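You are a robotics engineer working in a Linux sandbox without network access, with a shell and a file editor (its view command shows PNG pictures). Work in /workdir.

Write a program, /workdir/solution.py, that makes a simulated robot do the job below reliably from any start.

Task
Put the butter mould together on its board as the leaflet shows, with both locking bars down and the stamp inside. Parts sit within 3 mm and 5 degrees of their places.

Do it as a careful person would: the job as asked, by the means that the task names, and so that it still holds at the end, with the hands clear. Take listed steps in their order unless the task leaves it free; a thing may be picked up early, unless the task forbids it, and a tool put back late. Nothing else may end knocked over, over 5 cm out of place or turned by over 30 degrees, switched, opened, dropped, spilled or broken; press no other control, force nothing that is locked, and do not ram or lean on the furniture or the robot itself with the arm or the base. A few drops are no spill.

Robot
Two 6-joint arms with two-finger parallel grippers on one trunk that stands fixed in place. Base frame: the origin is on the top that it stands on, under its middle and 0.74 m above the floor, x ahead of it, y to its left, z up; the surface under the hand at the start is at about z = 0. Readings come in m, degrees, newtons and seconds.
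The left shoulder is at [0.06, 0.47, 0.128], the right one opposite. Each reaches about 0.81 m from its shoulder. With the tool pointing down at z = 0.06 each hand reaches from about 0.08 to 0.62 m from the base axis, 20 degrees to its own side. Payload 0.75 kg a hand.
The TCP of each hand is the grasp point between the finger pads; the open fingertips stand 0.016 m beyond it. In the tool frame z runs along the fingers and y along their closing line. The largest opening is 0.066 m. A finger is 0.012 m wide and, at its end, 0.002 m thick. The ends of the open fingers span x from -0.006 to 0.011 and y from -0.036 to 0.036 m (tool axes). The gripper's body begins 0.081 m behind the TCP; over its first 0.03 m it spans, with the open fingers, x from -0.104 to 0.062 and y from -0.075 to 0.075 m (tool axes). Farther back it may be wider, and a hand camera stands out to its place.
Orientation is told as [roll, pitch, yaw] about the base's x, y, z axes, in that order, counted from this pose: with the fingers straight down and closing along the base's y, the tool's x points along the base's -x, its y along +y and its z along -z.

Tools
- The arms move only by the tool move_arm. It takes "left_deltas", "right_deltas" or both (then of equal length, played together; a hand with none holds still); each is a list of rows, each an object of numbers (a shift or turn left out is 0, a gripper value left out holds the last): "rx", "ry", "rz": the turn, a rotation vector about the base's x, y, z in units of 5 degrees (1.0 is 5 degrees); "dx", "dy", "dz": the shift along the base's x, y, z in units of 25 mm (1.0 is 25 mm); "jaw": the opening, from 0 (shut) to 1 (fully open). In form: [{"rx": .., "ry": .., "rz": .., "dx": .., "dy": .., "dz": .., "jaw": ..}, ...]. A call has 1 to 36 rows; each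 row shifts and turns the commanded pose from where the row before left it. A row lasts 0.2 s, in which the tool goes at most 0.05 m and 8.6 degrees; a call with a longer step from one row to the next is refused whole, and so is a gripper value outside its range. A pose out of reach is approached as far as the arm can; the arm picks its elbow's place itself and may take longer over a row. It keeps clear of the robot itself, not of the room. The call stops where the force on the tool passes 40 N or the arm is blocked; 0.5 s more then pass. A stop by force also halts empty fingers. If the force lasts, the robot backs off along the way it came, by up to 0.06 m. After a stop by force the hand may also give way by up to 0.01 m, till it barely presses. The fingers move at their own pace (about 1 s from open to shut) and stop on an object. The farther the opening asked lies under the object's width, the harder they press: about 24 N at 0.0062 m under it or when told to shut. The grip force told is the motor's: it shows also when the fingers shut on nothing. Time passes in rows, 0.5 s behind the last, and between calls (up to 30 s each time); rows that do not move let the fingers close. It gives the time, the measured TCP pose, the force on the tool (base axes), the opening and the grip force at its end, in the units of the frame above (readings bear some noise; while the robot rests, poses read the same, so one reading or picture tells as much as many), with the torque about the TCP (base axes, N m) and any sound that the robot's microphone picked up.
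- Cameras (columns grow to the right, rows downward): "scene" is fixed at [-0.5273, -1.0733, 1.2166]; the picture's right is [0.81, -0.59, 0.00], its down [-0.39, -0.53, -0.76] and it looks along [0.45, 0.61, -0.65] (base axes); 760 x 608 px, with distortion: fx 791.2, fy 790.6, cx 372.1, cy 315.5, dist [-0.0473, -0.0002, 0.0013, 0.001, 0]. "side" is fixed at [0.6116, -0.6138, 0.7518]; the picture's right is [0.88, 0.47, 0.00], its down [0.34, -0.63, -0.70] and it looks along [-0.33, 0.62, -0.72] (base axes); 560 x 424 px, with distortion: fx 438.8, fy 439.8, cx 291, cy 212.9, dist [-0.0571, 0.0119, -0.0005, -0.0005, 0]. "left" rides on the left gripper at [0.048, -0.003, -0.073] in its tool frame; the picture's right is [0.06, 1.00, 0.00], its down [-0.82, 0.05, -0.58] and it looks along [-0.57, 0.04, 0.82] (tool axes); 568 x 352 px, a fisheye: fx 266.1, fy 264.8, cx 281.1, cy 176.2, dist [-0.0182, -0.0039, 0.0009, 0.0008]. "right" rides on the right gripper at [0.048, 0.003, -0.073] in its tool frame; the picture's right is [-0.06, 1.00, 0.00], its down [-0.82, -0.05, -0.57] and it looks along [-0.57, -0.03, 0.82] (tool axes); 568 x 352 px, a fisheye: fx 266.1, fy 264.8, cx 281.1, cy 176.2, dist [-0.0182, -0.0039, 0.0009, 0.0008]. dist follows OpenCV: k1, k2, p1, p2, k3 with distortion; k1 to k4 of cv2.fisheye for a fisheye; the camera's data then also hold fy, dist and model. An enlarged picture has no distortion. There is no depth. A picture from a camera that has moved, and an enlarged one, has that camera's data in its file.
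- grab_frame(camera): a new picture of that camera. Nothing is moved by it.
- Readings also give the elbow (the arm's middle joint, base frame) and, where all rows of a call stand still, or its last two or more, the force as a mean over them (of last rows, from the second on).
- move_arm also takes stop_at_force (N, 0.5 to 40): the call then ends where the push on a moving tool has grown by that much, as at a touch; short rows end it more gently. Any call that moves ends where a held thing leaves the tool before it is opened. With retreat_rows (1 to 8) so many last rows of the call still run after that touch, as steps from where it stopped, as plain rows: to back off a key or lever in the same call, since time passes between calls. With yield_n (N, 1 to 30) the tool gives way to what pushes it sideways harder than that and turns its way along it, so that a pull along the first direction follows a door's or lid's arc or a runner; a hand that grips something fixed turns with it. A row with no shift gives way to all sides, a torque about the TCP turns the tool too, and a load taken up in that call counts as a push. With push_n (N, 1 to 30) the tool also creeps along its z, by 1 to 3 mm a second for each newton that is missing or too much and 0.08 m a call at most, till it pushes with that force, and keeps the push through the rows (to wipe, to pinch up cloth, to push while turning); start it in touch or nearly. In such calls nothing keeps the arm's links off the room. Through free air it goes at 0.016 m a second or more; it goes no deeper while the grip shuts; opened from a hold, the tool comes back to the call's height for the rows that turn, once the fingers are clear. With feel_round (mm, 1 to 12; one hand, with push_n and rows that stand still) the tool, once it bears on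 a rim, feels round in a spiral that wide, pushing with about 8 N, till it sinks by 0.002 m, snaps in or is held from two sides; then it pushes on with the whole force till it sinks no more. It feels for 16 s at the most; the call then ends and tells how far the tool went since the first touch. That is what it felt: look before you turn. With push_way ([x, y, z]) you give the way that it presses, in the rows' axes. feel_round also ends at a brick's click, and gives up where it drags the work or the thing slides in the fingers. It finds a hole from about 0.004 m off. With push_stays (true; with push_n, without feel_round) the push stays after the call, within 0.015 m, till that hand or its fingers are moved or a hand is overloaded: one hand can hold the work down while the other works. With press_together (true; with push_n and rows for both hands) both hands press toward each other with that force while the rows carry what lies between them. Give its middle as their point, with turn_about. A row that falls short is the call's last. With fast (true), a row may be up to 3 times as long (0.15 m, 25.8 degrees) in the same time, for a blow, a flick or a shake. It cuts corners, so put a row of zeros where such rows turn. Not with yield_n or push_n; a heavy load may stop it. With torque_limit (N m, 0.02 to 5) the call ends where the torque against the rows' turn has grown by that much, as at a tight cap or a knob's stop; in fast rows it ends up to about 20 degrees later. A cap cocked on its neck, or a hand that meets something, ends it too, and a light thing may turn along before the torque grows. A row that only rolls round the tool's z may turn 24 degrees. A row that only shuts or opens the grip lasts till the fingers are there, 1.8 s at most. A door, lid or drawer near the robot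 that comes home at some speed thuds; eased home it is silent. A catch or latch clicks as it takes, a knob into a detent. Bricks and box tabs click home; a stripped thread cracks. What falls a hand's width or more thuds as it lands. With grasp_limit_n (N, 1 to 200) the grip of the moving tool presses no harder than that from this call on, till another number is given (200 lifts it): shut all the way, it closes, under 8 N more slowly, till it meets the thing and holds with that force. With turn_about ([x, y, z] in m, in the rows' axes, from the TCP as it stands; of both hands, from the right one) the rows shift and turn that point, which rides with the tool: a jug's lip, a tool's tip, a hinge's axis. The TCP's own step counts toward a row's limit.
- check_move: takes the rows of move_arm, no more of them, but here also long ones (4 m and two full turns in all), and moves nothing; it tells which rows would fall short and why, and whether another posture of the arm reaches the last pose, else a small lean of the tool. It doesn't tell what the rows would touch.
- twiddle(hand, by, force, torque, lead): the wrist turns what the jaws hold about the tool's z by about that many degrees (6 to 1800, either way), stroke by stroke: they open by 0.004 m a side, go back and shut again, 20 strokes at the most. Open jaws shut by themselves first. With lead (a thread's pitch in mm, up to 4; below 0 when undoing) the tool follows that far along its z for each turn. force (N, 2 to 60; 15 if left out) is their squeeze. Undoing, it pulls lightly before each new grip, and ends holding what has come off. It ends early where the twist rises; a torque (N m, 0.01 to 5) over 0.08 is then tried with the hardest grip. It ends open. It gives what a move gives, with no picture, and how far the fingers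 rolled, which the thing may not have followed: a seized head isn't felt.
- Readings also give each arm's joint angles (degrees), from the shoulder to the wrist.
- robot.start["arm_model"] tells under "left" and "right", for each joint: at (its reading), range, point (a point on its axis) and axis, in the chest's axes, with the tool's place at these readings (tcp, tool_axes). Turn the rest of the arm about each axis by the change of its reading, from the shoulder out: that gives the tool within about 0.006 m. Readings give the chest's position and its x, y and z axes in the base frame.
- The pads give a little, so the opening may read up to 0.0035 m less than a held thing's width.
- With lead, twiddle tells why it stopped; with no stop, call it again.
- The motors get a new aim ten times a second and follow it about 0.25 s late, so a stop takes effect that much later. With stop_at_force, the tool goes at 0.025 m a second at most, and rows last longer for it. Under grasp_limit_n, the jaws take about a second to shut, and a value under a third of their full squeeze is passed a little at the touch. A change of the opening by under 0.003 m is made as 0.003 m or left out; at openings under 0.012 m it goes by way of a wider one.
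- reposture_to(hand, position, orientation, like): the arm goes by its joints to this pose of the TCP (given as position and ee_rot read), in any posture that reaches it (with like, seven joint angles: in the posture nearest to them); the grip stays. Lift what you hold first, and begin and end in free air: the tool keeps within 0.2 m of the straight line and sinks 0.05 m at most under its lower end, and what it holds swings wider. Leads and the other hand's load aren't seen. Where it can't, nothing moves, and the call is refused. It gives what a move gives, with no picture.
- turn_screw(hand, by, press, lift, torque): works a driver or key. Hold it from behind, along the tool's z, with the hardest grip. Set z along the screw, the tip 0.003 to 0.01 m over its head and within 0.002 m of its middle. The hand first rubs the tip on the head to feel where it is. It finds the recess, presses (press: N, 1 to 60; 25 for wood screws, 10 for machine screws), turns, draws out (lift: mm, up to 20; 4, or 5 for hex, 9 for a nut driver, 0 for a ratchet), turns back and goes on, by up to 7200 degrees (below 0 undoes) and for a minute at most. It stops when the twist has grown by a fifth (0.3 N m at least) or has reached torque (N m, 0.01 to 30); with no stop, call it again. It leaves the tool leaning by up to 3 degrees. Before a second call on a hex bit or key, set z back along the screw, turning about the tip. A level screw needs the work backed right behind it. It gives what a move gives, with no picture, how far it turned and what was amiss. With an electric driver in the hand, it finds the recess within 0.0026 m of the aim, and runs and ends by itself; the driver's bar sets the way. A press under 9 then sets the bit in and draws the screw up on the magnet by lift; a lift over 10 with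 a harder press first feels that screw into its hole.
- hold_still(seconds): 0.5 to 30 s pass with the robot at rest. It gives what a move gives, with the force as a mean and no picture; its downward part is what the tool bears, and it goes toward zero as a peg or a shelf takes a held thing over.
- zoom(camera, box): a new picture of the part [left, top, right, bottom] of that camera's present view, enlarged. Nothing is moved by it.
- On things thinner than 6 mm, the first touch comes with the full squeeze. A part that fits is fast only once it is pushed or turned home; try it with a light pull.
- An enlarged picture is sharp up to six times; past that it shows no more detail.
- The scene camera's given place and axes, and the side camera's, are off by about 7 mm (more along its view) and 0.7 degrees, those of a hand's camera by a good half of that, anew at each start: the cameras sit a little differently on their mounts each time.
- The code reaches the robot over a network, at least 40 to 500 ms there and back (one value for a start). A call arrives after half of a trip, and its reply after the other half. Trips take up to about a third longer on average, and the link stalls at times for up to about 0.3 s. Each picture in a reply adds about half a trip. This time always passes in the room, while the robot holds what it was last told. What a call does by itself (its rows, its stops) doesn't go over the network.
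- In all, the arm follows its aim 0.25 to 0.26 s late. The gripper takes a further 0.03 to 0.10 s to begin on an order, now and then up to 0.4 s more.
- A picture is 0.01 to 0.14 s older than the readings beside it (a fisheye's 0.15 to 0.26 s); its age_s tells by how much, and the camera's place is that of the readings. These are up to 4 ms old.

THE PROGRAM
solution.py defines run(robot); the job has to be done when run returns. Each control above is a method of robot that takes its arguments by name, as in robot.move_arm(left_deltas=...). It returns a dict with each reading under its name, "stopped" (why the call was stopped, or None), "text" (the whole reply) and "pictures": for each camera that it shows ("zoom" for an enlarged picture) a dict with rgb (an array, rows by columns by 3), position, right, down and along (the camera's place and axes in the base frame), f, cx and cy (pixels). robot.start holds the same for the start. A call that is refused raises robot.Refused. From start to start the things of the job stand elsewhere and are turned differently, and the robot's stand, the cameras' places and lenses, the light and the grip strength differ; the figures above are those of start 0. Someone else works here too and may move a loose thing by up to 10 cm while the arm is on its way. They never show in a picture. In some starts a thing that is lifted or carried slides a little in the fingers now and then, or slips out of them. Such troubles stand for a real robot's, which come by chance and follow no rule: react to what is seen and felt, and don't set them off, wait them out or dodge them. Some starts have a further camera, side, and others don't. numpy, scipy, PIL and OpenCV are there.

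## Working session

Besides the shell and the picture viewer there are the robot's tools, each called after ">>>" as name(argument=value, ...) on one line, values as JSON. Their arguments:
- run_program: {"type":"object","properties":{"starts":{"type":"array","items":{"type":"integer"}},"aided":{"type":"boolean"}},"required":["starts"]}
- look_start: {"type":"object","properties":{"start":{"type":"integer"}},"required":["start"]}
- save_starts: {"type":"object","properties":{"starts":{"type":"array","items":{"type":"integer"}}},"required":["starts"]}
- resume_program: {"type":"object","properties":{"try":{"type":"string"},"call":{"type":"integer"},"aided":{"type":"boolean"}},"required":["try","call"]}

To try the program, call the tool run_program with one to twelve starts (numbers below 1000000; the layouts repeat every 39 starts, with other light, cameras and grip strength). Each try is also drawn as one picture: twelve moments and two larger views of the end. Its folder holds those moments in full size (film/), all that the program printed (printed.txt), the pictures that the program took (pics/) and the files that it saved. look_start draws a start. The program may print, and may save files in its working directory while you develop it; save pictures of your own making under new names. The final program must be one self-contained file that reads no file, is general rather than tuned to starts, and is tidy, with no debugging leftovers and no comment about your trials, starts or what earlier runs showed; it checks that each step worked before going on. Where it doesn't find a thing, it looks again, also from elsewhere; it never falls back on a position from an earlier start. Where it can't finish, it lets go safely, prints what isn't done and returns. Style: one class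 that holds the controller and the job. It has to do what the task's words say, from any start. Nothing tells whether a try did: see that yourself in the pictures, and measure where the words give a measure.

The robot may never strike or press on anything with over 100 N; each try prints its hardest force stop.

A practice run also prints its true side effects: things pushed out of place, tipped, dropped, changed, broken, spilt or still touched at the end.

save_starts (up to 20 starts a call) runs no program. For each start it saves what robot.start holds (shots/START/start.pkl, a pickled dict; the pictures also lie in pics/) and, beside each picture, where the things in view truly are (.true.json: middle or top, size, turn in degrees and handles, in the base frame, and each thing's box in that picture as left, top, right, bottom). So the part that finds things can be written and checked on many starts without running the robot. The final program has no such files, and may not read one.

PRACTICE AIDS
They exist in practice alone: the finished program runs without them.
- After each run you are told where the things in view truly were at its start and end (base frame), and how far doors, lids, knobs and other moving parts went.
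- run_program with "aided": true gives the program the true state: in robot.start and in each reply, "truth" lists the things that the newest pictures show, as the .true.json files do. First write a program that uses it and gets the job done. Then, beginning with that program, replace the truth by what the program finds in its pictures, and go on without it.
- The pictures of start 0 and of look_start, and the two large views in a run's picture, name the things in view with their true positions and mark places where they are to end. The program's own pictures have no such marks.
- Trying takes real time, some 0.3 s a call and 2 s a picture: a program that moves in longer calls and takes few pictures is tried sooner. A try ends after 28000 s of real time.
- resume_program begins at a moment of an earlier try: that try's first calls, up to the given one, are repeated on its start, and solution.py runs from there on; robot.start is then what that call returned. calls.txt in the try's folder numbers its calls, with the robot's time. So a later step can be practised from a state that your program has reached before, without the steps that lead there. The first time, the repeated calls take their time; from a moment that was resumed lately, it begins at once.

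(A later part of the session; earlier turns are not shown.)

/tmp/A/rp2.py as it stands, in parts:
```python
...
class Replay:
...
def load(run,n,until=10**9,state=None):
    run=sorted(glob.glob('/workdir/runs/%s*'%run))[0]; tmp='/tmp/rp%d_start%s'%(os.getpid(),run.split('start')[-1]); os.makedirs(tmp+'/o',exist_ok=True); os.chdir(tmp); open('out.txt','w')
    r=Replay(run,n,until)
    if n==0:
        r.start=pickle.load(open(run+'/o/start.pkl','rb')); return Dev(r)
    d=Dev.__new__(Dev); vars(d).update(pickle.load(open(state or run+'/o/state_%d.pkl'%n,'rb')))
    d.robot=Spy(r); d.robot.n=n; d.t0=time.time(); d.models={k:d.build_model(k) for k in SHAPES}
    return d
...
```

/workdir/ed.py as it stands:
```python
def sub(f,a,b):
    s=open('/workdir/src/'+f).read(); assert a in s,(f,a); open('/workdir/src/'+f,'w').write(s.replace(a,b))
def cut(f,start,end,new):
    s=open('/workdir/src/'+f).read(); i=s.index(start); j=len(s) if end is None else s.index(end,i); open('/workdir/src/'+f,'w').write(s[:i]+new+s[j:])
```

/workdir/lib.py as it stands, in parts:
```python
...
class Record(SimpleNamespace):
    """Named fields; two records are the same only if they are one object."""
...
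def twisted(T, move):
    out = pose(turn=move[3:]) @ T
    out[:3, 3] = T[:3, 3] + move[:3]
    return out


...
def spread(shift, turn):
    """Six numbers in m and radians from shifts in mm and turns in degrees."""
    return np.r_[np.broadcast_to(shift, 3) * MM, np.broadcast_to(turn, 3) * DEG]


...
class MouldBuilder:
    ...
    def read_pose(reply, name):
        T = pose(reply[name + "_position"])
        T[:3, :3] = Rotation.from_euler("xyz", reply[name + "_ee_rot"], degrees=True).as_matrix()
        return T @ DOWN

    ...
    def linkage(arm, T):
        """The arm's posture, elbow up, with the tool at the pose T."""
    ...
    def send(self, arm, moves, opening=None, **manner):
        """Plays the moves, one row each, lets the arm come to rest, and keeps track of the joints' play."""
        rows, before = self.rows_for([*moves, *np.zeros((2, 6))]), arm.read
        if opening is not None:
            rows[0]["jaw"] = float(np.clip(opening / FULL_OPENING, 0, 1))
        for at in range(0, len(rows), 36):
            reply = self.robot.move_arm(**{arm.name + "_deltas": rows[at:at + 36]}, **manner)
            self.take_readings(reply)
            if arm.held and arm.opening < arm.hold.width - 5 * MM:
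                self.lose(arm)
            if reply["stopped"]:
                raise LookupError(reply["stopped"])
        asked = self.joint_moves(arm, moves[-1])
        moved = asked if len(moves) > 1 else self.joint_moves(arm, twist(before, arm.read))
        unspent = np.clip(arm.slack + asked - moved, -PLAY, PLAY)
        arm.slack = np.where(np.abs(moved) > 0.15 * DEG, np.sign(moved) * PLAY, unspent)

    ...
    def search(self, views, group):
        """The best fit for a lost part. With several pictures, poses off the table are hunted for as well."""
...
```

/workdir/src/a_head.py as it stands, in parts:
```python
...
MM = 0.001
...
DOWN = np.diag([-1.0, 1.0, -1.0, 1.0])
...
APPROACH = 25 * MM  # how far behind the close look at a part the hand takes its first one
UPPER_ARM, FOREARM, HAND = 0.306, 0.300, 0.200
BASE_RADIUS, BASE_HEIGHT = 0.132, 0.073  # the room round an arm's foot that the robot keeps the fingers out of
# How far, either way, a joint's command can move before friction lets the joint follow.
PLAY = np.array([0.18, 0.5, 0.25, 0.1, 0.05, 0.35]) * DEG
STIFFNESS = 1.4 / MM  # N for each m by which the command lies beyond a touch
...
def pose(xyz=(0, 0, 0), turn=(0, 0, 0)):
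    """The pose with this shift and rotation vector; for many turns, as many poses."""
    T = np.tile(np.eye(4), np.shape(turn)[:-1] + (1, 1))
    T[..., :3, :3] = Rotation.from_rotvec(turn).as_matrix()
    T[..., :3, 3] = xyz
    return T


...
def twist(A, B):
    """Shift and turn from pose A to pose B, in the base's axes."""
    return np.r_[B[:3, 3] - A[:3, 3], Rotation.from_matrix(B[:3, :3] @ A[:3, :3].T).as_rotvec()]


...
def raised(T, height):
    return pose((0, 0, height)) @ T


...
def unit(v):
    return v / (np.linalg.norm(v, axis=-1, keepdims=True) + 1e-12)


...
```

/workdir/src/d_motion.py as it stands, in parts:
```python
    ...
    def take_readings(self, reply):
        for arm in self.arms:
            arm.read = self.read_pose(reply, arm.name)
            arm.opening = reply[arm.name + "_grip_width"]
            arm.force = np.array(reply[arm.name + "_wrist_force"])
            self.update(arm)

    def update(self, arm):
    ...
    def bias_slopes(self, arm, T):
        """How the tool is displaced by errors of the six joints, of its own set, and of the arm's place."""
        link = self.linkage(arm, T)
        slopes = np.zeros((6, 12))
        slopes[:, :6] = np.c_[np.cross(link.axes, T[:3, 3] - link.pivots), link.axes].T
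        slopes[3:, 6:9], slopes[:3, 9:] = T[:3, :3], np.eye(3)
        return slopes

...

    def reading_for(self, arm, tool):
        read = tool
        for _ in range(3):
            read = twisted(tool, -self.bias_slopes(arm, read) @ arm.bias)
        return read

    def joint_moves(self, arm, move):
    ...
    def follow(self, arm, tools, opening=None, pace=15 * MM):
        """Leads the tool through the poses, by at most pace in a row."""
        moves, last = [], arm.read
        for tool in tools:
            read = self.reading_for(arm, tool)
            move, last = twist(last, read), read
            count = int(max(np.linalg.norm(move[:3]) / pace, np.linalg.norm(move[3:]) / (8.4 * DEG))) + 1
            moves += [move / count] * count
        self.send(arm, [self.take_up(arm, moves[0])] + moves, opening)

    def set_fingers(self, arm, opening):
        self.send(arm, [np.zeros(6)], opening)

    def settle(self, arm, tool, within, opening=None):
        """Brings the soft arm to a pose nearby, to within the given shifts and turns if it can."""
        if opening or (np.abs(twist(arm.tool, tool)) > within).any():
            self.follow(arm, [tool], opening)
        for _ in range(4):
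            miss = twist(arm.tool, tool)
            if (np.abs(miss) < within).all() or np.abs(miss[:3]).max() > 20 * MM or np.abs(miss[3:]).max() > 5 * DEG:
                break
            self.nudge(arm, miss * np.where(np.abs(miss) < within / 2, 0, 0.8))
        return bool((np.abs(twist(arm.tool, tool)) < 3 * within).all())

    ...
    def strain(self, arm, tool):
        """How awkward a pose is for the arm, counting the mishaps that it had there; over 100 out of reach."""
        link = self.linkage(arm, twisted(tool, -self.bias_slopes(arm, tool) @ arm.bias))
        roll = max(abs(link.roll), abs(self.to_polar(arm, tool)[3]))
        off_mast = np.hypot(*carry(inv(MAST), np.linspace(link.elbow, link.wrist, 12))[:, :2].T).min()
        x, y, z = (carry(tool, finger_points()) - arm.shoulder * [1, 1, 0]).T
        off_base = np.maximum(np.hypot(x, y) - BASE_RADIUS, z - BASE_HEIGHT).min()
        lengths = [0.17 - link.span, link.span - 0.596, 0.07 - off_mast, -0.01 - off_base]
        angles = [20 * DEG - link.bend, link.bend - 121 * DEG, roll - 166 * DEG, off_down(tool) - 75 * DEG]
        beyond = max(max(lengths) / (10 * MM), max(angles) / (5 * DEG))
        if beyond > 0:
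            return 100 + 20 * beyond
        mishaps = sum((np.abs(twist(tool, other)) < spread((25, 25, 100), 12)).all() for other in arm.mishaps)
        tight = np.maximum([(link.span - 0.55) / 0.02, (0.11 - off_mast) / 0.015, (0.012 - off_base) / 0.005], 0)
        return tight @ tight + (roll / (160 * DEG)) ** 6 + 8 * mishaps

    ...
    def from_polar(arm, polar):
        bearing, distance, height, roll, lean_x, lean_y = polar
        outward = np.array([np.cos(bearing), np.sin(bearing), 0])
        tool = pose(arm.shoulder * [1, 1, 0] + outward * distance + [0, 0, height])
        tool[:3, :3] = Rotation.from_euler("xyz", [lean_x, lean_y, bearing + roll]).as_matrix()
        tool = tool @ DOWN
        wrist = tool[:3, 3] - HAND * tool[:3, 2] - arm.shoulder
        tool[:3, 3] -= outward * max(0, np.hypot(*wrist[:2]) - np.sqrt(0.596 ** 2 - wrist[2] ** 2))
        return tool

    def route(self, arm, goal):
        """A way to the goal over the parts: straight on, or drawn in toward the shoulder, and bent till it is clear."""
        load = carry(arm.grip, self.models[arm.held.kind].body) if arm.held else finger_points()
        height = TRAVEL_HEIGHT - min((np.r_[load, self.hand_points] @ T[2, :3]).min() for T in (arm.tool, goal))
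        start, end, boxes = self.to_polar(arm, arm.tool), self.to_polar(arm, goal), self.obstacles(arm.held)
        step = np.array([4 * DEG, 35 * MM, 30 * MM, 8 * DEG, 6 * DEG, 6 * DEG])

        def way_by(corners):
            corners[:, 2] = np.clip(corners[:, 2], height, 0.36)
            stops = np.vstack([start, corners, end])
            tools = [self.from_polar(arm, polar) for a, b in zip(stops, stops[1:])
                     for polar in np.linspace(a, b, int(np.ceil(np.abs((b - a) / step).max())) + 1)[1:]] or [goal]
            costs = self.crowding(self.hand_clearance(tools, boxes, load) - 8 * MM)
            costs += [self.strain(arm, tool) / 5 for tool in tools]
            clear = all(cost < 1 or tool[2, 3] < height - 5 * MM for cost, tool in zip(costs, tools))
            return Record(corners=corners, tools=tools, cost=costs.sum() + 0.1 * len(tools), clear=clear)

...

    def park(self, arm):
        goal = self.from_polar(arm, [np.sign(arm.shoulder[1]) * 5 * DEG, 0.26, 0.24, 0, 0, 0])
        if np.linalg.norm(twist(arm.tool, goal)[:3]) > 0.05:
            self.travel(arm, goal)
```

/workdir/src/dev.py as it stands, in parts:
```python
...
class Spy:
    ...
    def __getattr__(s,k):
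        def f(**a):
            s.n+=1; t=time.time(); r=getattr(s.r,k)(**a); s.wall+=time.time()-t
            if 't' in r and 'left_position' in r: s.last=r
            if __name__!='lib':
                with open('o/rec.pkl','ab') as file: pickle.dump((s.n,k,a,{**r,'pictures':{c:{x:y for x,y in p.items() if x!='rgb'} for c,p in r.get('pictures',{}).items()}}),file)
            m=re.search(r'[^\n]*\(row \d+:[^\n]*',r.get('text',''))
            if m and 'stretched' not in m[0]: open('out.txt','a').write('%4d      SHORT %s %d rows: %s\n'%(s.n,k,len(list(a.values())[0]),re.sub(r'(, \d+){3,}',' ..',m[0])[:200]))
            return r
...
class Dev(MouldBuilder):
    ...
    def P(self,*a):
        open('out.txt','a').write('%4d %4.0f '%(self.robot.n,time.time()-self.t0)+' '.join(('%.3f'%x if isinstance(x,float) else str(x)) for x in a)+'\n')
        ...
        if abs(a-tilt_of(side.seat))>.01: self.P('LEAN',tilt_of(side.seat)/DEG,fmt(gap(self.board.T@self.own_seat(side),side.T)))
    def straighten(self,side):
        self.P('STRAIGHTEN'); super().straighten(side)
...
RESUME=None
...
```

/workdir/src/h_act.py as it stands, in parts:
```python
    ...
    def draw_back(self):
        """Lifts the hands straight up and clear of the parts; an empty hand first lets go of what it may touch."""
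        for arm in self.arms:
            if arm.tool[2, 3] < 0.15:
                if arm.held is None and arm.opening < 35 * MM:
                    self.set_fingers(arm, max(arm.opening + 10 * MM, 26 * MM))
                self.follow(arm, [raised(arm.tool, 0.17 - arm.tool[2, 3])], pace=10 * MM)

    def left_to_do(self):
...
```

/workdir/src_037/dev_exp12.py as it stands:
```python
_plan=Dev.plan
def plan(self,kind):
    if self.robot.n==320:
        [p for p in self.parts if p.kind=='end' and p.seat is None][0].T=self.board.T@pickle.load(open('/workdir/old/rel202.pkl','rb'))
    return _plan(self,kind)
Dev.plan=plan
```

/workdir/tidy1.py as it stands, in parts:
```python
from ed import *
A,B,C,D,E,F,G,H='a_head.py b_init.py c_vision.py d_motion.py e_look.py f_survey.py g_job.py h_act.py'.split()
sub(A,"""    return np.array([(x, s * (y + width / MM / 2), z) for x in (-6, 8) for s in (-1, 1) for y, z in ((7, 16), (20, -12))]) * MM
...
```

```bash
cd /workdir; python3 - <<'EOF'
from rp2 import *
r=Replay('/workdir/runs/039_start373',0,0)
for n in (485,486,498,499,511,512,604,609):
    _,k,a,rep=r.rec[n]
    print(n,re.sub(r'left_[^\n]*\n','',rep['text'])[:900].replace('\n',' | '))
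    print()
for n in (484,485,486):
    print(n); print(np.round([[x.get(c,0)*s for c,s in zip(('dx','dy','dz','rx','ry','rz'),(25,25,25,5,5,5))] for x in r.rec[n][2]['right_deltas']],1).tolist())
EOF
```

```text
485 t: 762.5 | right_position: [0.4208, 0.0445, 0.2093] | right_ee_rot: [-4.9, -26.2, 89.0] | right_wrist_force: [-0.1, 0.0, 0.1] | right_torque: [-0.03, -0.01, 0.02] | right_grip_width: 0.0152 | right_grip_force: 32.6 | right_joint angles: [51.3, 53.6, 0.0, 10.8, 11.6, 91.5, -33.8] | right_elbow: [0.2331, -0.2541, 0.2581] | right joints allow a turn about the tool's z of: [0.0, 0.0] | chest position: [-0.0001, 0.0001, 0.1282] | chest axes: [[1.0, 0.0, 0.0], [0.0, 1.0, 0.0], [0.0, 0.0, 1.0]]

486 t: 763.6 | right_position: [0.4221, 0.051, 0.2089] | right_ee_rot: [-4.9, -27.7, 87.4] | right_wrist_force: [-0.4, -0.7, 0.9] | right_torque: [-0.06, 0.0, 0.0] | right_grip_width: 0.0152 | right_grip_force: 33.1 | right_joint angles: [51.6, 54.1, 0.0, 10.2, 11.6, 90.0, -32.0] | right_elbow: [0.2331, -0.2518, 0.2552] | right hand out of reach, approached as far as the arm can: row 1 (row 1: the arm is stretched; short by 0.009 m and 2.0 degrees) | right joints allow a turn about the tool's z of: [200.0, -140.0] | chest position: [-0.0001, 0.0001, 0.1282] | chest axes: [[1.0, 0.0, 0.0], [0.0, 1.0, 0.0], [0.0, 0.0, 1.0]]

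498 t: 785.0 | right_position: [0.1544, 0.1935, 0.1314] | right_ee_rot: [-9.5, -36.5, 57.1] | right_wrist_force: [0.2, 14.0, 4.8] | right_mean force: [-0.13, 13.49, 4.53] | right_torque: [-0.06, 0.0, -0.01] | right_grip_width: 0.0152 | right_grip_force: 32.9 | right_joint angles: [89.7, 65.8, 0.0, 6.2, -27.4, 82.1, 33.2] | right_elbow: [0.0611, -0.1722, 0.1969] | right joints allow a turn about the tool's z of: [120.0, -230.0] | chest position: [-0.0001, 0.0001, 0.1282] | chest axes: [[1.0, 0.0, 0.0], [0.0, 1.0, 0.0], [0.0, 0.0, 1.0]]

499 t: 787.5 | right_position: [0.1547, 0.1935, 0.131] | right_ee_rot: [-9.6, -36.5, 57.0] | right_wrist_force: [0.1, 13.7, 4.0] | right_mean force: [-0.04, 13.94, 4.59] | right_torque: [-0.01, 0.02, 0.01] | right_grip_width: 0.0152 | right_grip_force: 33.7 | right_joint angles: [89.7, 65.8, 0.0, 6.1, -27.4, 82.0, 33.3] | right_elbow: [0.062, -0.172, 0.1969] | right joints allow a turn about the tool's z of: [120.0, -220.0] | chest position: [-0.0001, 0.0001, 0.1282] | chest axes: [[1.0, 0.0, 0.0], [0.0, 1.0, 0.0], [0.0, 0.0, 1.0]]

511 t: 809.9 | right_position: [0.104, 0.2209, 0.0833] | right_ee_rot: [0.3, -30.6, 78.3] | right_wrist_force: [0.7, 17.1, 6.3] | right_mean force: [0.43, 16.44, 6.59] | right_torque: [-0.04, -0.02, -0.02] | right_grip_width: 0.0152 | right_grip_force: 33.6 | right_joint angles: [87.6, 69.3, 0.0, 5.8, -4.5, 74.7, 9.2] | right_elbow: [0.0732, -0.1691, 0.1779] | right joints allow a turn about the tool's z of: [150.0, -190.0] | chest position: [-0.0001, 0.0001, 0.1282] | chest axes: [[1.0, 0.0, 0.0], [0.0, 1.0, 0.0], [0.0, 0.0, 1.0]]

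512 t: 813.4 | right_position: [0.1063, 0.2429, 0.101] | right_ee_rot: [-2.7, -39.2, 77.4] | right_wrist_force: [1.7, 16.9, 8.0] | right_mean force: [0.68, 16.74, 7.38] | right_torque: [-0.08, 0.02, -0.02] | right_grip_width: 0.0152 | right_grip_force: 33.6 | right_joint angles: [89.1, 69.1, 0.0, 6.3, -11.0, 66.8, 13.5] | right_elbow: [0.0649, -0.1689, 0.18] | right joints allow a turn about the tool's z of: [160.0, -190.0] | chest position: [-0.0001, 0.0001, 0.1282] | chest axes: [[1.0, 0.0, 0.0], [0.0, 1.0, 0.0], [0.0, 0.0, 1.0]]

604 t: 984.0 | right_position: [0.4381, 0.091, 0.0962] | right_ee_rot: [-1.4, -36.6, 98.1] | right_wrist_force: [-1.0, -0.9, 0.3] | right_mean force: [-0.42, -0.73, 0.1] | right_torque: [-0.05, 0.0, -0.01] | right_grip_width: 0.0148 | right_grip_force: 33.4 | right_joint angles: [48.6, 71.4, 0.0, 1.4, 26.2, 81.4, -47.0] | right_elbow: [0.2611, -0.2418, 0.1668] | right joints allow a turn about the tool's z of: [230.0, -110.0] | chest position: [-0.0001, 0.0001, 0.1282] | chest axes: [[1.0, 0.0, 0.0], [0.0, 1.0, 0.0], [0.0, 0.0, 1.0]] | stops so far: 2

609 t: 989.7 | right_position: [0.438, 0.0909, 0.0944] | right_ee_rot: [-1.3, -36.5, 98.0] | right_wrist_force: [-0.6, -0.4, -0.1] | right_mean force: [0.06, -0.22, 0.3] | right_torque: [-0.03, 0.01, -0.01] | right_grip_width: 0.0148 | right_grip_force: 32.6 | right_joint angles: [48.6, 71.5, 0.0, 1.5, 26.2, 81.4, -47.0] | right_elbow: [0.2611, -0.2418, 0.1668] | right joints allow a turn about the tool's z of: [260.0, -80.0] | chest position: [-0.0001, 0.0001, 0.1282] | chest axes: [[1.0, 0.0, 0.0], [0.0, 1.0, 0.0], [0.0, 0.0, 1.0]] | stops so far: 2

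484
[[1.3, -0.8, 27.5, 0.0, -0.5, -0.3], [1.3, -0.9, 27.3, -0.0, -0.4, -0.4], [1.2, -1.1, 27.2, -0.0, -0.4, -0.4], [4.9, 8.8, 0.9, -1.0, 4.3, -7.4], [4.2, 8.5, 0.3, -0.4, 4.5, -7.4], [3.6, 8.4, -0.3, 0.2, 4.7, -7.4], [2.8, 8.5, -0.7, 0.8, 4.7, -7.5], [2.1, 8.6, -1.2, 1.5, 4.7, -7.5], [-8.3, -1.9, -1.5, 2.2, 4.6, -7.2], [-12.2, -6.1, -1.6, 2.7, 4.4, -6.9], [-9.4, -2.8, -1.6, 3.2, 4.2, -6.9], [-6.4, 0.7, -1.5, 3.7, 3.8, -6.9], [-3.5, 4.4, -1.3, 4.1, 3.4, -6.8], [-0.7, 8.2, -1.0, 4.5, 2.9, -6.8], [1.8, 11.9, -0.7, 4.9, 2.4, -6.7], [4.0, 15.4, -0.4, 5.1, 1.8, -6.7], [5.8, 18.6, -0.1, 5.3, 1.2, -6.6], [7.0, 21.2, 0.3, 5.5, 0.6, -6.5], [7.5, 23.2, 0.7, 5.6, 0.0, -6.5], [7.3, 24.3, 1.2, 5.6, -0.6, -6.4], [3.4, 20.3, 1.6, 5.5, -1.2, -6.2], [-0.7, 0.2, -28.2, -0.1, -0.1, 0.4], [-0.7, 0.2, -28.2, -0.1, -0.0, 0.4], [-0.6, 0.2, -28.1, -0.0, -0.0, 0.3], [-0.6, 0.2, -28.1, -0.0, 0.0, 0.3], [-0.6, 0.2, -28.1, -0.0, 0.0, 0.2]]
485
[[0.0, 0.0, 0.0, 0.0, 0.0, 0.0], [1.3, -0.8, 27.5, 0.0, -0.5, -0.3], [1.3, -0.9, 27.3, -0.0, -0.4, -0.4], [1.2, -1.1, 27.2, -0.0, -0.4, -0.4], [2.4, 4.4, 0.5, -0.5, 2.1, -3.7], [2.4, 4.4, 0.5, -0.5, 2.1, -3.7], [2.1, 4.3, 0.1, -0.2, 2.3, -3.7], [2.1, 4.3, 0.1, -0.2, 2.3, -3.7], [1.8, 4.2, -0.1, 0.1, 2.3, -3.7], [1.8, 4.2, -0.1, 0.1, 2.3, -3.7], [1.4, 4.2, -0.4, 0.4, 2.4, -3.7], [1.4, 4.2, -0.4, 0.4, 2.4, -3.7], [1.0, 4.3, -0.6, 0.7, 2.4, -3.8], [1.0, 4.3, -0.6, 0.7, 2.4, -3.8], [-4.2, -1.0, -0.8, 1.1, 2.3, -3.6], [-4.2, -1.0, -0.8, 1.1, 2.3, -3.6], [-6.1, -3.0, -0.8, 1.4, 2.2, -3.5], [-6.1, -3.0, -0.8, 1.4, 2.2, -3.5], [-4.7, -1.4, -0.8, 1.6, 2.1, -3.4], [-4.7, -1.4, -0.8, 1.6, 2.1, -3.4], [-3.2, 0.4, -0.7, 1.9, 1.9, -3.4], [-3.2, 0.4, -0.7, 1.9, 1.9, -3.4], [-1.8, 2.2, -0.6, 2.1, 1.7, -3.4], [-1.8, 2.2, -0.6, 2.1, 1.7, -3.4], [-0.4, 4.1, -0.5, 2.3, 1.5, -3.4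], [-0.4, 4.1, -0.5, 2.3, 1.5, -3.4], [0.9, 6.0, -0.4, 2.4, 1.2, -3.4], [0.9, 6.0, -0.4, 2.4, 1.2, -3.4], [2.0, 7.7, -0.2, 2.6, 0.9, -3.3], [2.0, 7.7, -0.2, 2.6, 0.9, -3.3], [2.9, 9.3, -0.0, 2.7, 0.6, -3.3], [2.9, 9.3, -0.0, 2.7, 0.6, -3.3], [3.5, 10.6, 0.2, 2.7, 0.3, -3.3], [3.5, 10.6, 0.2, 2.7, 0.3, -3.3], [3.8, 11.6, 0.4, 2.8, 0.0, -3.2], [3.8, 11.6, 0.4, 2.8, 0.0, -3.2]]
486
[[3.7, 12.2, 0.6, 2.8, -0.3, -3.2], [3.7, 12.2, 0.6, 2.8, -0.3, -3.2], [1.7, 10.1, 0.8, 2.8, -0.6, -3.1], [1.7, 10.1, 0.8, 2.8, -0.6, -3.1], [-0.7, 0.2, -28.2, -0.1, -0.1, 0.4], [-0.7, 0.2, -28.2, -0.1, -0.0, 0.4], [-0.6, 0.2, -28.1, -0.0, -0.0, 0.3], [-0.6, 0.2, -28.1, -0.0, 0.0, 0.3], [-0.6, 0.2, -28.1, -0.0, 0.0, 0.2], [0.0, 0.0, 0.0, 0.0, 0.0, 0.0], [0.0, 0.0, 0.0, 0.0, 0.0, 0.0]]
```

```bash
cd /workdir; cat > j2.py <<'EOF'
import sys
from rp2 import *
for run in sys.argv[1:]:
    r=Replay(run,0,0); el=[]; short=[]
    for n,(_,k,a,rep) in r.rec.items():
        if k=='move_arm':
            for arm in('left','right'): el.append((rep[arm+'_joint angles'][3],n,arm[0]))
        m=re.search(r'\(row (\d+): ([^)]*)',rep.get('text',''))
        if m: short.append('%d%s:%s'%(n,k[0],re.sub(r'the arm is |short by |; another.*| degrees','',m[2])[:34]))
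    el.sort()
    if el[0][0]<32 or short: print(run[-12:],el[:2],len([e for e in el if e[0]<28]),short[:7])
EOF
python3 j2.py runs/03[4689]_start* | cut -c1-330; awk '$1>=20 && $1<=160' runs/039_start357/out.txt | grep -E "PLAN|SAY|SHORT|STOP" | cut -c1-200;  grep -E "PLAN|SAY|SHORT|STOP" runs/039_start357/out.txt | grep -B2 -A3 "no way" | cut -c1-200
```

```text
034_start312 [(23.5, 177, 'r'), (39.3, 180, 'r')] 1 ['175c:stretched; 0.021 m and 3.0; no cle']
036_start327 [(16.2, 362, 'l'), (29.2, 336, 'l')] 1 ['361m:joint 5 at its end (1 is at the sh', '362m:joint 5 at its end (1 is at the sh']
036_start332 [(24.4, 162, 'l'), (25.7, 118, 'r')] 2 []
038_start336 [(28.6, 167, 'r'), (34.6, 170, 'r')] 0 []
038_start341 [(29.3, 341, 'l'), (41.8, 75, 'l')] 0 []
038_start343 [(18.4, 263, 'l'), (40.1, 256, 'l')] 1 ['263m:stretched; 0.011 m and 0.0']
038_start344 [(28.3, 76, 'l'), (33.3, 279, 'r')] 0 []
039_start351 [(13.6, 185, 'r'), (36.1, 188, 'r')] 1 ['183c:stretched; 0.006 m and 1.0; no cle']
039_start356 [(15.5, 79, 'r'), (44.7, 501, 'l')] 1 ['79m:stretched; 0.006 m and 0.0']
039_start357 [(18.3, 167, 'r'), (19.3, 166, 'r')] 2 ['166m:stretched; 0.012 m and 0.0']
039_start371 [(20.9, 147, 'r'), (31.5, 392, 'l')] 1 ['146c:stretched; 0.004 m and 2.0']
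039_start373 [(1.4, 604, 'r'), (1.5, 609, 'r')] 21 ['484c:stretched; 0.028 m and 9.0', '486m:stretched; 0.009 m and 2.0', '525m:stretched; 0.01 m and 0.0', "562c:the arm can't take that pose from ", "563c:the arm can't take that pose from ", "564c:the arm can't take that pose from ", "575c:the arm can't take that pose from "]
  56  179 PLAN side left lean 16>16 up [ 0. -0.  1.] [ 0.  0. 41.] from [0.43  0.005] to [0.112 0.244 0.   ] RELAY
  69  202   STOPPED the side slipped out of the fingers stopped in row 11 (left hand): the held thing left the tool; the commanded pose is now the measured one
  69  202 SAY Looking again: the side slipped out of the fingers.
  81  229 PLAN side left lean 0>0 up [ 0.  1. -0.] [-84.  24.  30.] from [0.32  0.093] to [0.341 0.149 0.008] DRAG
 101  286 PLAN side right lean 34>56 up [ 0.  1. -0.] [ 9.  7. 30.] from [0.341 0.149] to [ 0.448 -0.008  0.105] RELAY
 147  373 PLAN side right lean 66>24 up [1. 0. 0.] [ 0.  0. 41.] from [ 0.446 -0.006] to [0.372 0.052 0.   ] RELAY
 101  286 PLAN side right lean 34>56 up [ 0.  1. -0.] [ 9.  7. 30.] from [0.341 0.149] to [ 0.448 -0.008  0.105] RELAY
 147  373 PLAN side right lean 66>24 up [1. 0. 0.] [ 0.  0. 41.] from [ 0.446 -0.006] to [0.372 0.052 0.   ] RELAY
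 167  428 SAY Looking again: the right arm finds no way.
 177  453 PLAN side right lean 19>24 up [ 0.08 -0.01  1.  ] [-1. -0. 41.] from [0.366 0.03 ] to [0.36  0.016 0.   ] RELAY
 199  495 PLAN side left lean 0>0 up [0. 0. 1.] [ 0.  0. 41.] from [0.361 0.016] to [0.22  0.084 0.014] 
 248  575 PLAN end right lean 0>0 up [-0. -0.  1.] [ 0.  0. 38.] from [ 0.259 -0.216] to [0.203 0.019 0.022] 
```

```bash
cd /workdir; cat > j3.py <<'EOF'
import sys
from rp2 import *
out=[]
for run in sys.argv[1:]:
    r=Replay(run,0,0); st=pickle.load(open(run+'/o/start.pkl','rb')); last=st
    arms={a:Record(shoulder=np.add(st['chest position'],st['arm_model'][a]['point'][1])) for a in('left','right')}
    for n,(_,k,a,rep) in r.rec.items():
        if k not in('move_arm','check_move'): continue
        name=[x for x in arms if x+'_deltas' in a][0]; arm=arms[name]
        T=MouldBuilder.read_pose(last,name); sp=[]
        for x in a[name+'_deltas']:
            T=twisted(T,np.array([x.get(c,0) for c in('dx','dy','dz','rx','ry','rz')])*spread(25,5)); sp.append(MouldBuilder.linkage(arm,T).span)
        s='stretched' in rep['text']
        if k=='move_arm':
            got=MouldBuilder.linkage(arm,MouldBuilder.read_pose(rep,name)).span; last=rep
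            out.append((run[-12:],n,'m',max(sp),sp[-1],got,rep[name+'_joint angles'][3],s,bool(rep['stopped']),len(sp)))
        else: out.append((run[-12:],n,'c',max(sp),sp[-1],0,0,s,0,len(sp)))
out=[o for o in out if not(o[0]=='039_start373' and o[1]>486)]
for o in sorted(out,key=lambda o:-o[3]):
    if o[3]>.593 or o[7] or o[5]>.596: print(o[0],o[1],o[2],'max %.0f last %.0f got %.0f el %.0f'%(o[3]*1e3,o[4]*1e3,o[5]*1e3,o[6]),'STRETCHED' if o[7] else '',o[9])
d=np.array([(o[5]-o[4])*1e3 for o in out if o[2]=='m' and o[4]>.56 and not o[7] and not o[8] and o[9]>8]); print(len(d),np.percentile(d,[0,5,50,95,100]))
EOF
python3 j3.py runs/03[4689]_start* | cut -c1-200 | tail -70
```

```text
039_start351 185 m max 608 last 608 got 606 el 14  4
039_start356 79 m max 607 last 607 got 605 el 16 STRETCHED 11
039_start373 486 m max 606 last 561 got 605 el 10 STRETCHED 11
039_start351 188 m max 606 last 588 got 592 el 36  5
039_start356 95 m max 605 last 413 got 421 el 103  18
036_start327 374 m max 605 last 272 got 276 el 137  36
039_start357 179 m max 605 last 526 got 524 el 72  10
038_start343 277 m max 605 last 579 got 580 el 45  22
039_start357 167 m max 604 last 604 got 605 el 18  2
034_start312 177 m max 604 last 604 got 603 el 24  25
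039_start371 150 m max 604 last 581 got 580 el 45  4
036_start332 118 m max 603 last 603 got 601 el 26  15
034_start312 180 m max 602 last 586 got 588 el 39  4
038_start344 76 m max 602 last 598 got 599 el 28  35
036_start332 165 m max 602 last 589 got 588 el 39  5
036_start332 121 m max 601 last 580 got 581 el 44  5
039_start358 176 m max 600 last 574 got 576 el 47  26
038_start344 79 m max 599 last 584 got 585 el 42  5
036_start332 162 m max 599 last 599 got 602 el 24  33
038_start336 166 c max 599 last 599 got 0 el 0  13
038_start336 170 m max 599 last 592 got 593 el 35  5
038_start343 15 m max 599 last 412 got 418 el 104  21
038_start341 344 m max 598 last 577 got 577 el 47  6
036_start327 341 m max 598 last 579 got 579 el 46  6
036_start332 161 c max 598 last 598 got 0 el 0  30
036_start329 278 m max 597 last 587 got 588 el 39  20
038_start336 167 m max 597 last 597 got 599 el 29  16
036_start334 391 m max 596 last 554 got 551 el 60  24
036_start335 78 m max 596 last 596 got 595 el 32  5
038_start344 117 m max 596 last 460 got 472 el 89  36
038_start345 294 c max 596 last 590 got 0 el 0  26
038_start344 116 c max 596 last 398 got 0 el 0  30
039_start371 395 m max 596 last 586 got 585 el 41  5
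034_start318 393 m max 595 last 595 got 595 el 33  12
036_start335 81 m max 595 last 579 got 580 el 45  4
039_start371 391 c max 595 last 595 got 0 el 0  28
038_start344 243 m max 595 last 441 got 450 el 95  30
034_start319 363 c max 595 last 577 got 0 el 0  22
038_start339 281 m max 595 last 595 got 594 el 34  26
038_start345 295 m max 595 last 589 got 590 el 38  29
038_start342 15 m max 594 last 416 got 423 el 103  21
034_start318 407 m max 594 last 419 got 425 el 102  21
038_start344 242 c max 594 last 439 got 0 el 0  27
038_start344 282 m max 594 last 583 got 584 el 42  5
034_start319 379 m max 594 last 365 got 379 el 114  33
036_start327 361 m max 594 last 422 got 475 el 88  36
036_start335 17 m max 594 last 588 got 586 el 41  16
034_start312 175 c max 594 last 594 got 0 el 0 STRETCHED 33
036_start331 73 c max 594 last 573 got 0 el 0  21
036_start331 74 m max 594 last 573 got 586 el 41  24
039_start371 392 m max 594 last 594 got 596 el 32  31
034_start319 378 c max 594 last 368 got 0 el 0  30
036_start327 336 m max 594 last 594 got 599 el 29  14
036_start329 277 c max 594 last 582 got 0 el 0  17
034_start313 98 c max 594 last 572 got 0 el 0  18
034_start313 99 m max 594 last 572 got 574 el 49  21
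038_start344 279 m max 593 last 593 got 595 el 33  11
038_start343 255 c max 593 last 582 got 0 el 0  9
038_start343 256 m max 593 last 582 got 587 el 40  12
039_start371 405 c max 593 last 437 got 0 el 0  13
039_start371 406 m max 593 last 437 got 449 el 96  16
038_start339 284 m max 593 last 585 got 585 el 42  5
038_start339 280 c max 593 last 593 got 0 el 0  23
039_start351 183 c max 593 last 593 got 0 el 0 STRETCHED 19
039_start371 146 c max 592 last 589 got 0 el 0 STRETCHED 25
039_start371 147 m max 592 last 589 got 604 el 21  28
039_start373 485 m max 590 last 589 got 606 el 11  36
039_start373 484 c max 590 last 548 got 0 el 0 STRETCHED 26
038_start341 341 m max 589 last 586 got 598 el 29  16
82 [-42.55264135  -3.5597218    2.3573891   14.94711682  21.58647668]
```

```bash
cd /workdir; cp -r src src_039; python3 - <<'EOF'
from ed import *
A,B,C,D,E,F,G,H='a_head.py b_init.py c_vision.py d_motion.py e_look.py f_survey.py g_job.py h_act.py'.split()
sub(A,"""UPPER_ARM, FOREARM, HAND = 0.306, 0.300, 0.200
""","""UPPER_ARM, FOREARM, HAND = 0.306, 0.300, 0.200
REACH = 0.594  # from shoulder to wrist, with the elbow still well bent
STRAIGHT_ELBOW = 11  # the elbow's reading, in degrees, with the arm straight
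""")
sub(D,"""            arm.force = np.array(reply[arm.name + "_wrist_force"])
""","""            arm.force = np.array(reply[arm.name + "_wrist_force"])
            arm.joints = np.array(reply[arm.name + "_joint angles"])
""")
sub(D,"""    def reading_for(self, arm, tool):
        read = tool
        for _ in range(3):
            read = twisted(tool, -self.bias_slopes(arm, read) @ arm.bias)
        return read
""","""    def reading_for(self, arm, tool, rounds=3):
        read = tool
        for _ in range(rounds):
            read = twisted(tool, -self.bias_slopes(arm, read) @ arm.bias)
        return read

    def within_reach(self, arm, tool, reach=REACH + 5 * MM):
        \"\"\"The pose, drawn in toward the shoulder as far as it takes to keep the wrist within this reach.\"\"\"
        wrist = self.linkage(arm, self.reading_for(arm, tool, 1)).wrist - arm.shoulder
        excess = np.hypot(*wrist[:2]) - np.sqrt(reach ** 2 - wrist[2] ** 2)
        return pose(-excess * unit(wrist * [1, 1, 0])) @ tool if excess > 0 else tool
""")
sub(D,"""            read = self.reading_for(arm, tool)
            move, last""","""            read = self.reading_for(arm, self.within_reach(arm, tool))
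            move, last""")
sub(D,"""            miss = twist(arm.tool, tool)
            if (np.abs(miss) < within).all()""","""            miss = twist(arm.tool, self.within_reach(arm, tool))
            if (np.abs(miss) < within).all()""")
sub(D,"""self.linkage(arm, twisted(tool, -self.bias_slopes(arm, tool) @ arm.bias))""","""self.linkage(arm, self.reading_for(arm, tool, 1))""")
sub(D,"link.span - 0.596,","link.span - REACH,")
cut(D,"""        outward = np.array([np.cos(bearing), np.sin(bearing), 0])""","    def route(","""        tool = pose(arm.shoulder * [1, 1, 0] + [distance * np.cos(bearing), distance * np.sin(bearing), height])
        tool[:3, :3] = Rotation.from_euler("xyz", [lean_x, lean_y, bearing + roll]).as_matrix()
        return tool @ DOWN

""")
sub(D,"def route(self, arm, goal):","def route(self, arm, goal, reach):")
sub(D,"""            tools = [self.from_polar(arm, polar) for a, b in zip(stops, stops[1:])
                     for polar in np.linspace(a, b, int(np.ceil(np.abs((b - a) / step).max())) + 1)[1:]] or [goal]
""","""            polars = [polar for a, b in zip(stops, stops[1:])
                      for polar in np.linspace(a, b, int(np.ceil(np.abs((b - a) / step).max())) + 1)[1:]]
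            tools = [self.within_reach(arm, self.from_polar(arm, polar), reach - 10 * MM) for polar in polars[:-1]]
            tools.append(self.within_reach(arm, goal, reach))
""")
sub(D,"""        for _ in range(3):
            tools = self.route(arm, goal)
""","""        for reach in REACH - np.array([1, 9, 17, 25]) * MM:
            tools = self.route(arm, goal, reach)
""")
sub(D,"""r"\\(row (\\d+): (?!the arm is stretched)\"""","""r"\\(row (\\d+): \"""")
sub(D,"""    def park(self, arm):""","""    def bend_elbow(self, arm):
        \"\"\"Brings an arm that has gone straight, or past that, back to a bent elbow and a little higher.\"\"\"
        read = self.reading_for(arm, self.within_reach(arm, raised(arm.tool, 0.05), REACH - 20 * MM))
        self.take_readings(self.robot.reposture_to(
            hand=arm.name, position=read[:3, 3].tolist(), like=(arm.joints + [0, -20, 0, 40, 0, 0, 0]).tolist(),
            orientation=Rotation.from_matrix((read @ DOWN)[:3, :3]).as_euler("xyz", degrees=True).tolist()))

    def park(self, arm):""")
sub(H,"""            if arm.tool[2, 3] < 0.15:
                if arm.held is None and arm.opening < 35 * MM:
                    self.set_fingers(arm, max(arm.opening + 10 * MM, 26 * MM))
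                self.follow(arm, [raised(arm.tool, 0.17 - arm.tool[2, 3])], pace=10 * MM)
""","""            if arm.tool[2, 3] < 0.15 and arm.held is None and arm.opening < 35 * MM:
                self.set_fingers(arm, max(arm.opening + 10 * MM, 26 * MM))
            if arm.joints[3] < STRAIGHT_ELBOW + 4:
                self.bend_elbow(arm)
            if arm.tool[2, 3] < 0.15:
                heights = np.linspace(0, 0.17 - arm.tool[2, 3], 5)[1:]
                self.follow(arm, [raised(arm.tool, height) for height in heights], pace=10 * MM)
""")
sub('dev.py',"if m and 'stretched' not in m[0]:","if m:")
sub('dev.py',"    def straighten(self,side):","""    def bend_elbow(self,arm):
        self.P('BEND',arm.joints,np.round(arm.read[:3,3],3)); super().bend_elbow(arm); self.P('BENT',arm.joints,np.round(arm.read[:3,3],3),self.robot.last['text'][-400:].replace('\\n',' | '))
    def straighten(self,side):""")
open('src/dev_exp13.py','w').write('''_plan=Dev.plan
def plan(self,kind):
    if self.robot.n==RESUME[1]:
        self.take_readings(self.robot.hold_still(seconds=0.5)); MouldBuilder.draw_back(self)
    return _plan(self,kind)
Dev.plan=plan
''')
EOF
grep -n "hindrance = " src/d_motion.py; awk 'length>120 {print FILENAME":"FNR": "length}' src/[a-h]_*.py; python3 build.py lib; python3 build.py dev_exp13.py "RESUME=('039_start373',496)"
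```

```text
253:            hindrance = re.search(r"\(row (\d+): ", reply["text"])
```

>>> resume_program(try="039_start373", call=496)

```text
start 373: the program ran to its end; ended at 1019 s after 125 calls; force stops 0; side effects: none; picture: runs/040_start373/film.png
truly, at the start (base frame, m): mould board middle [0.253, 0.001, 0.011], turned -109.0 degrees; grooved mould side middle [0.2, 0.245, 0.03], turned 35.0 degrees; mould end middle [0.143, -0.176, 0.026], turned -104.0 degrees; notched locking bar middle [0.412, -0.114, 0.014], turned -6.0 degrees; grooved mould side middle [0.339, 0.306, 0.03], turned 87.0 degrees; mould end middle [0.261, -0.177, 0.026], turned -95.0 degrees; notched locking bar middle [0.275, -0.349, 0.014], turned 122.0 degrees; butter stamp middle [0.451, 0.279, 0.042], turned -134.0 degrees; mould leaflet middle [0.613, -0.057, 0.133], turned -93.0 degrees
truly, at the end (base frame, m): mould board middle [0.253, 0.002, 0.011], turned -109.0 degrees; grooved mould side middle [0.217, 0.014, 0.044], turned -108.0 degrees; mould end middle [0.235, -0.051, 0.048], turned -109.0 degrees; notched locking bar middle [0.226, -0.078, 0.07], turned -109.0 degrees; grooved mould side middle [0.289, -0.011, 0.044], turned 71.0 degrees; mould end middle [0.27, 0.055, 0.048], turned -109.0 degrees; notched locking bar middle [0.437, -0.104, 0.064], turned 109.0 degrees; butter stamp middle [0.451, 0.279, 0.042], turned -134.0 degrees
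Looking again: the right arm finds no way.
Looking again: the right arm finds no way.
Looking again: stopped in row 16 (right hand): the arm was blocked; the commanded pose is now the measured one.
Looking again: stopped in row 15 (right hand): the arm was blocked; the commanded pose is now the measured one.
Looking again: the right arm finds no way.
Looking again: the right arm finds no way.
Looking again: the right arm finds no way.
Looking again: stopped in row 16 (right hand): the arm was blocked; the commanded pose is now the measured one.
Giving up: too many setbacks. Not in place: bar, stamp.
While clearing away: stopped in row 24 (right hand): the arm was blocked; the commanded pose is now the measured one.
```

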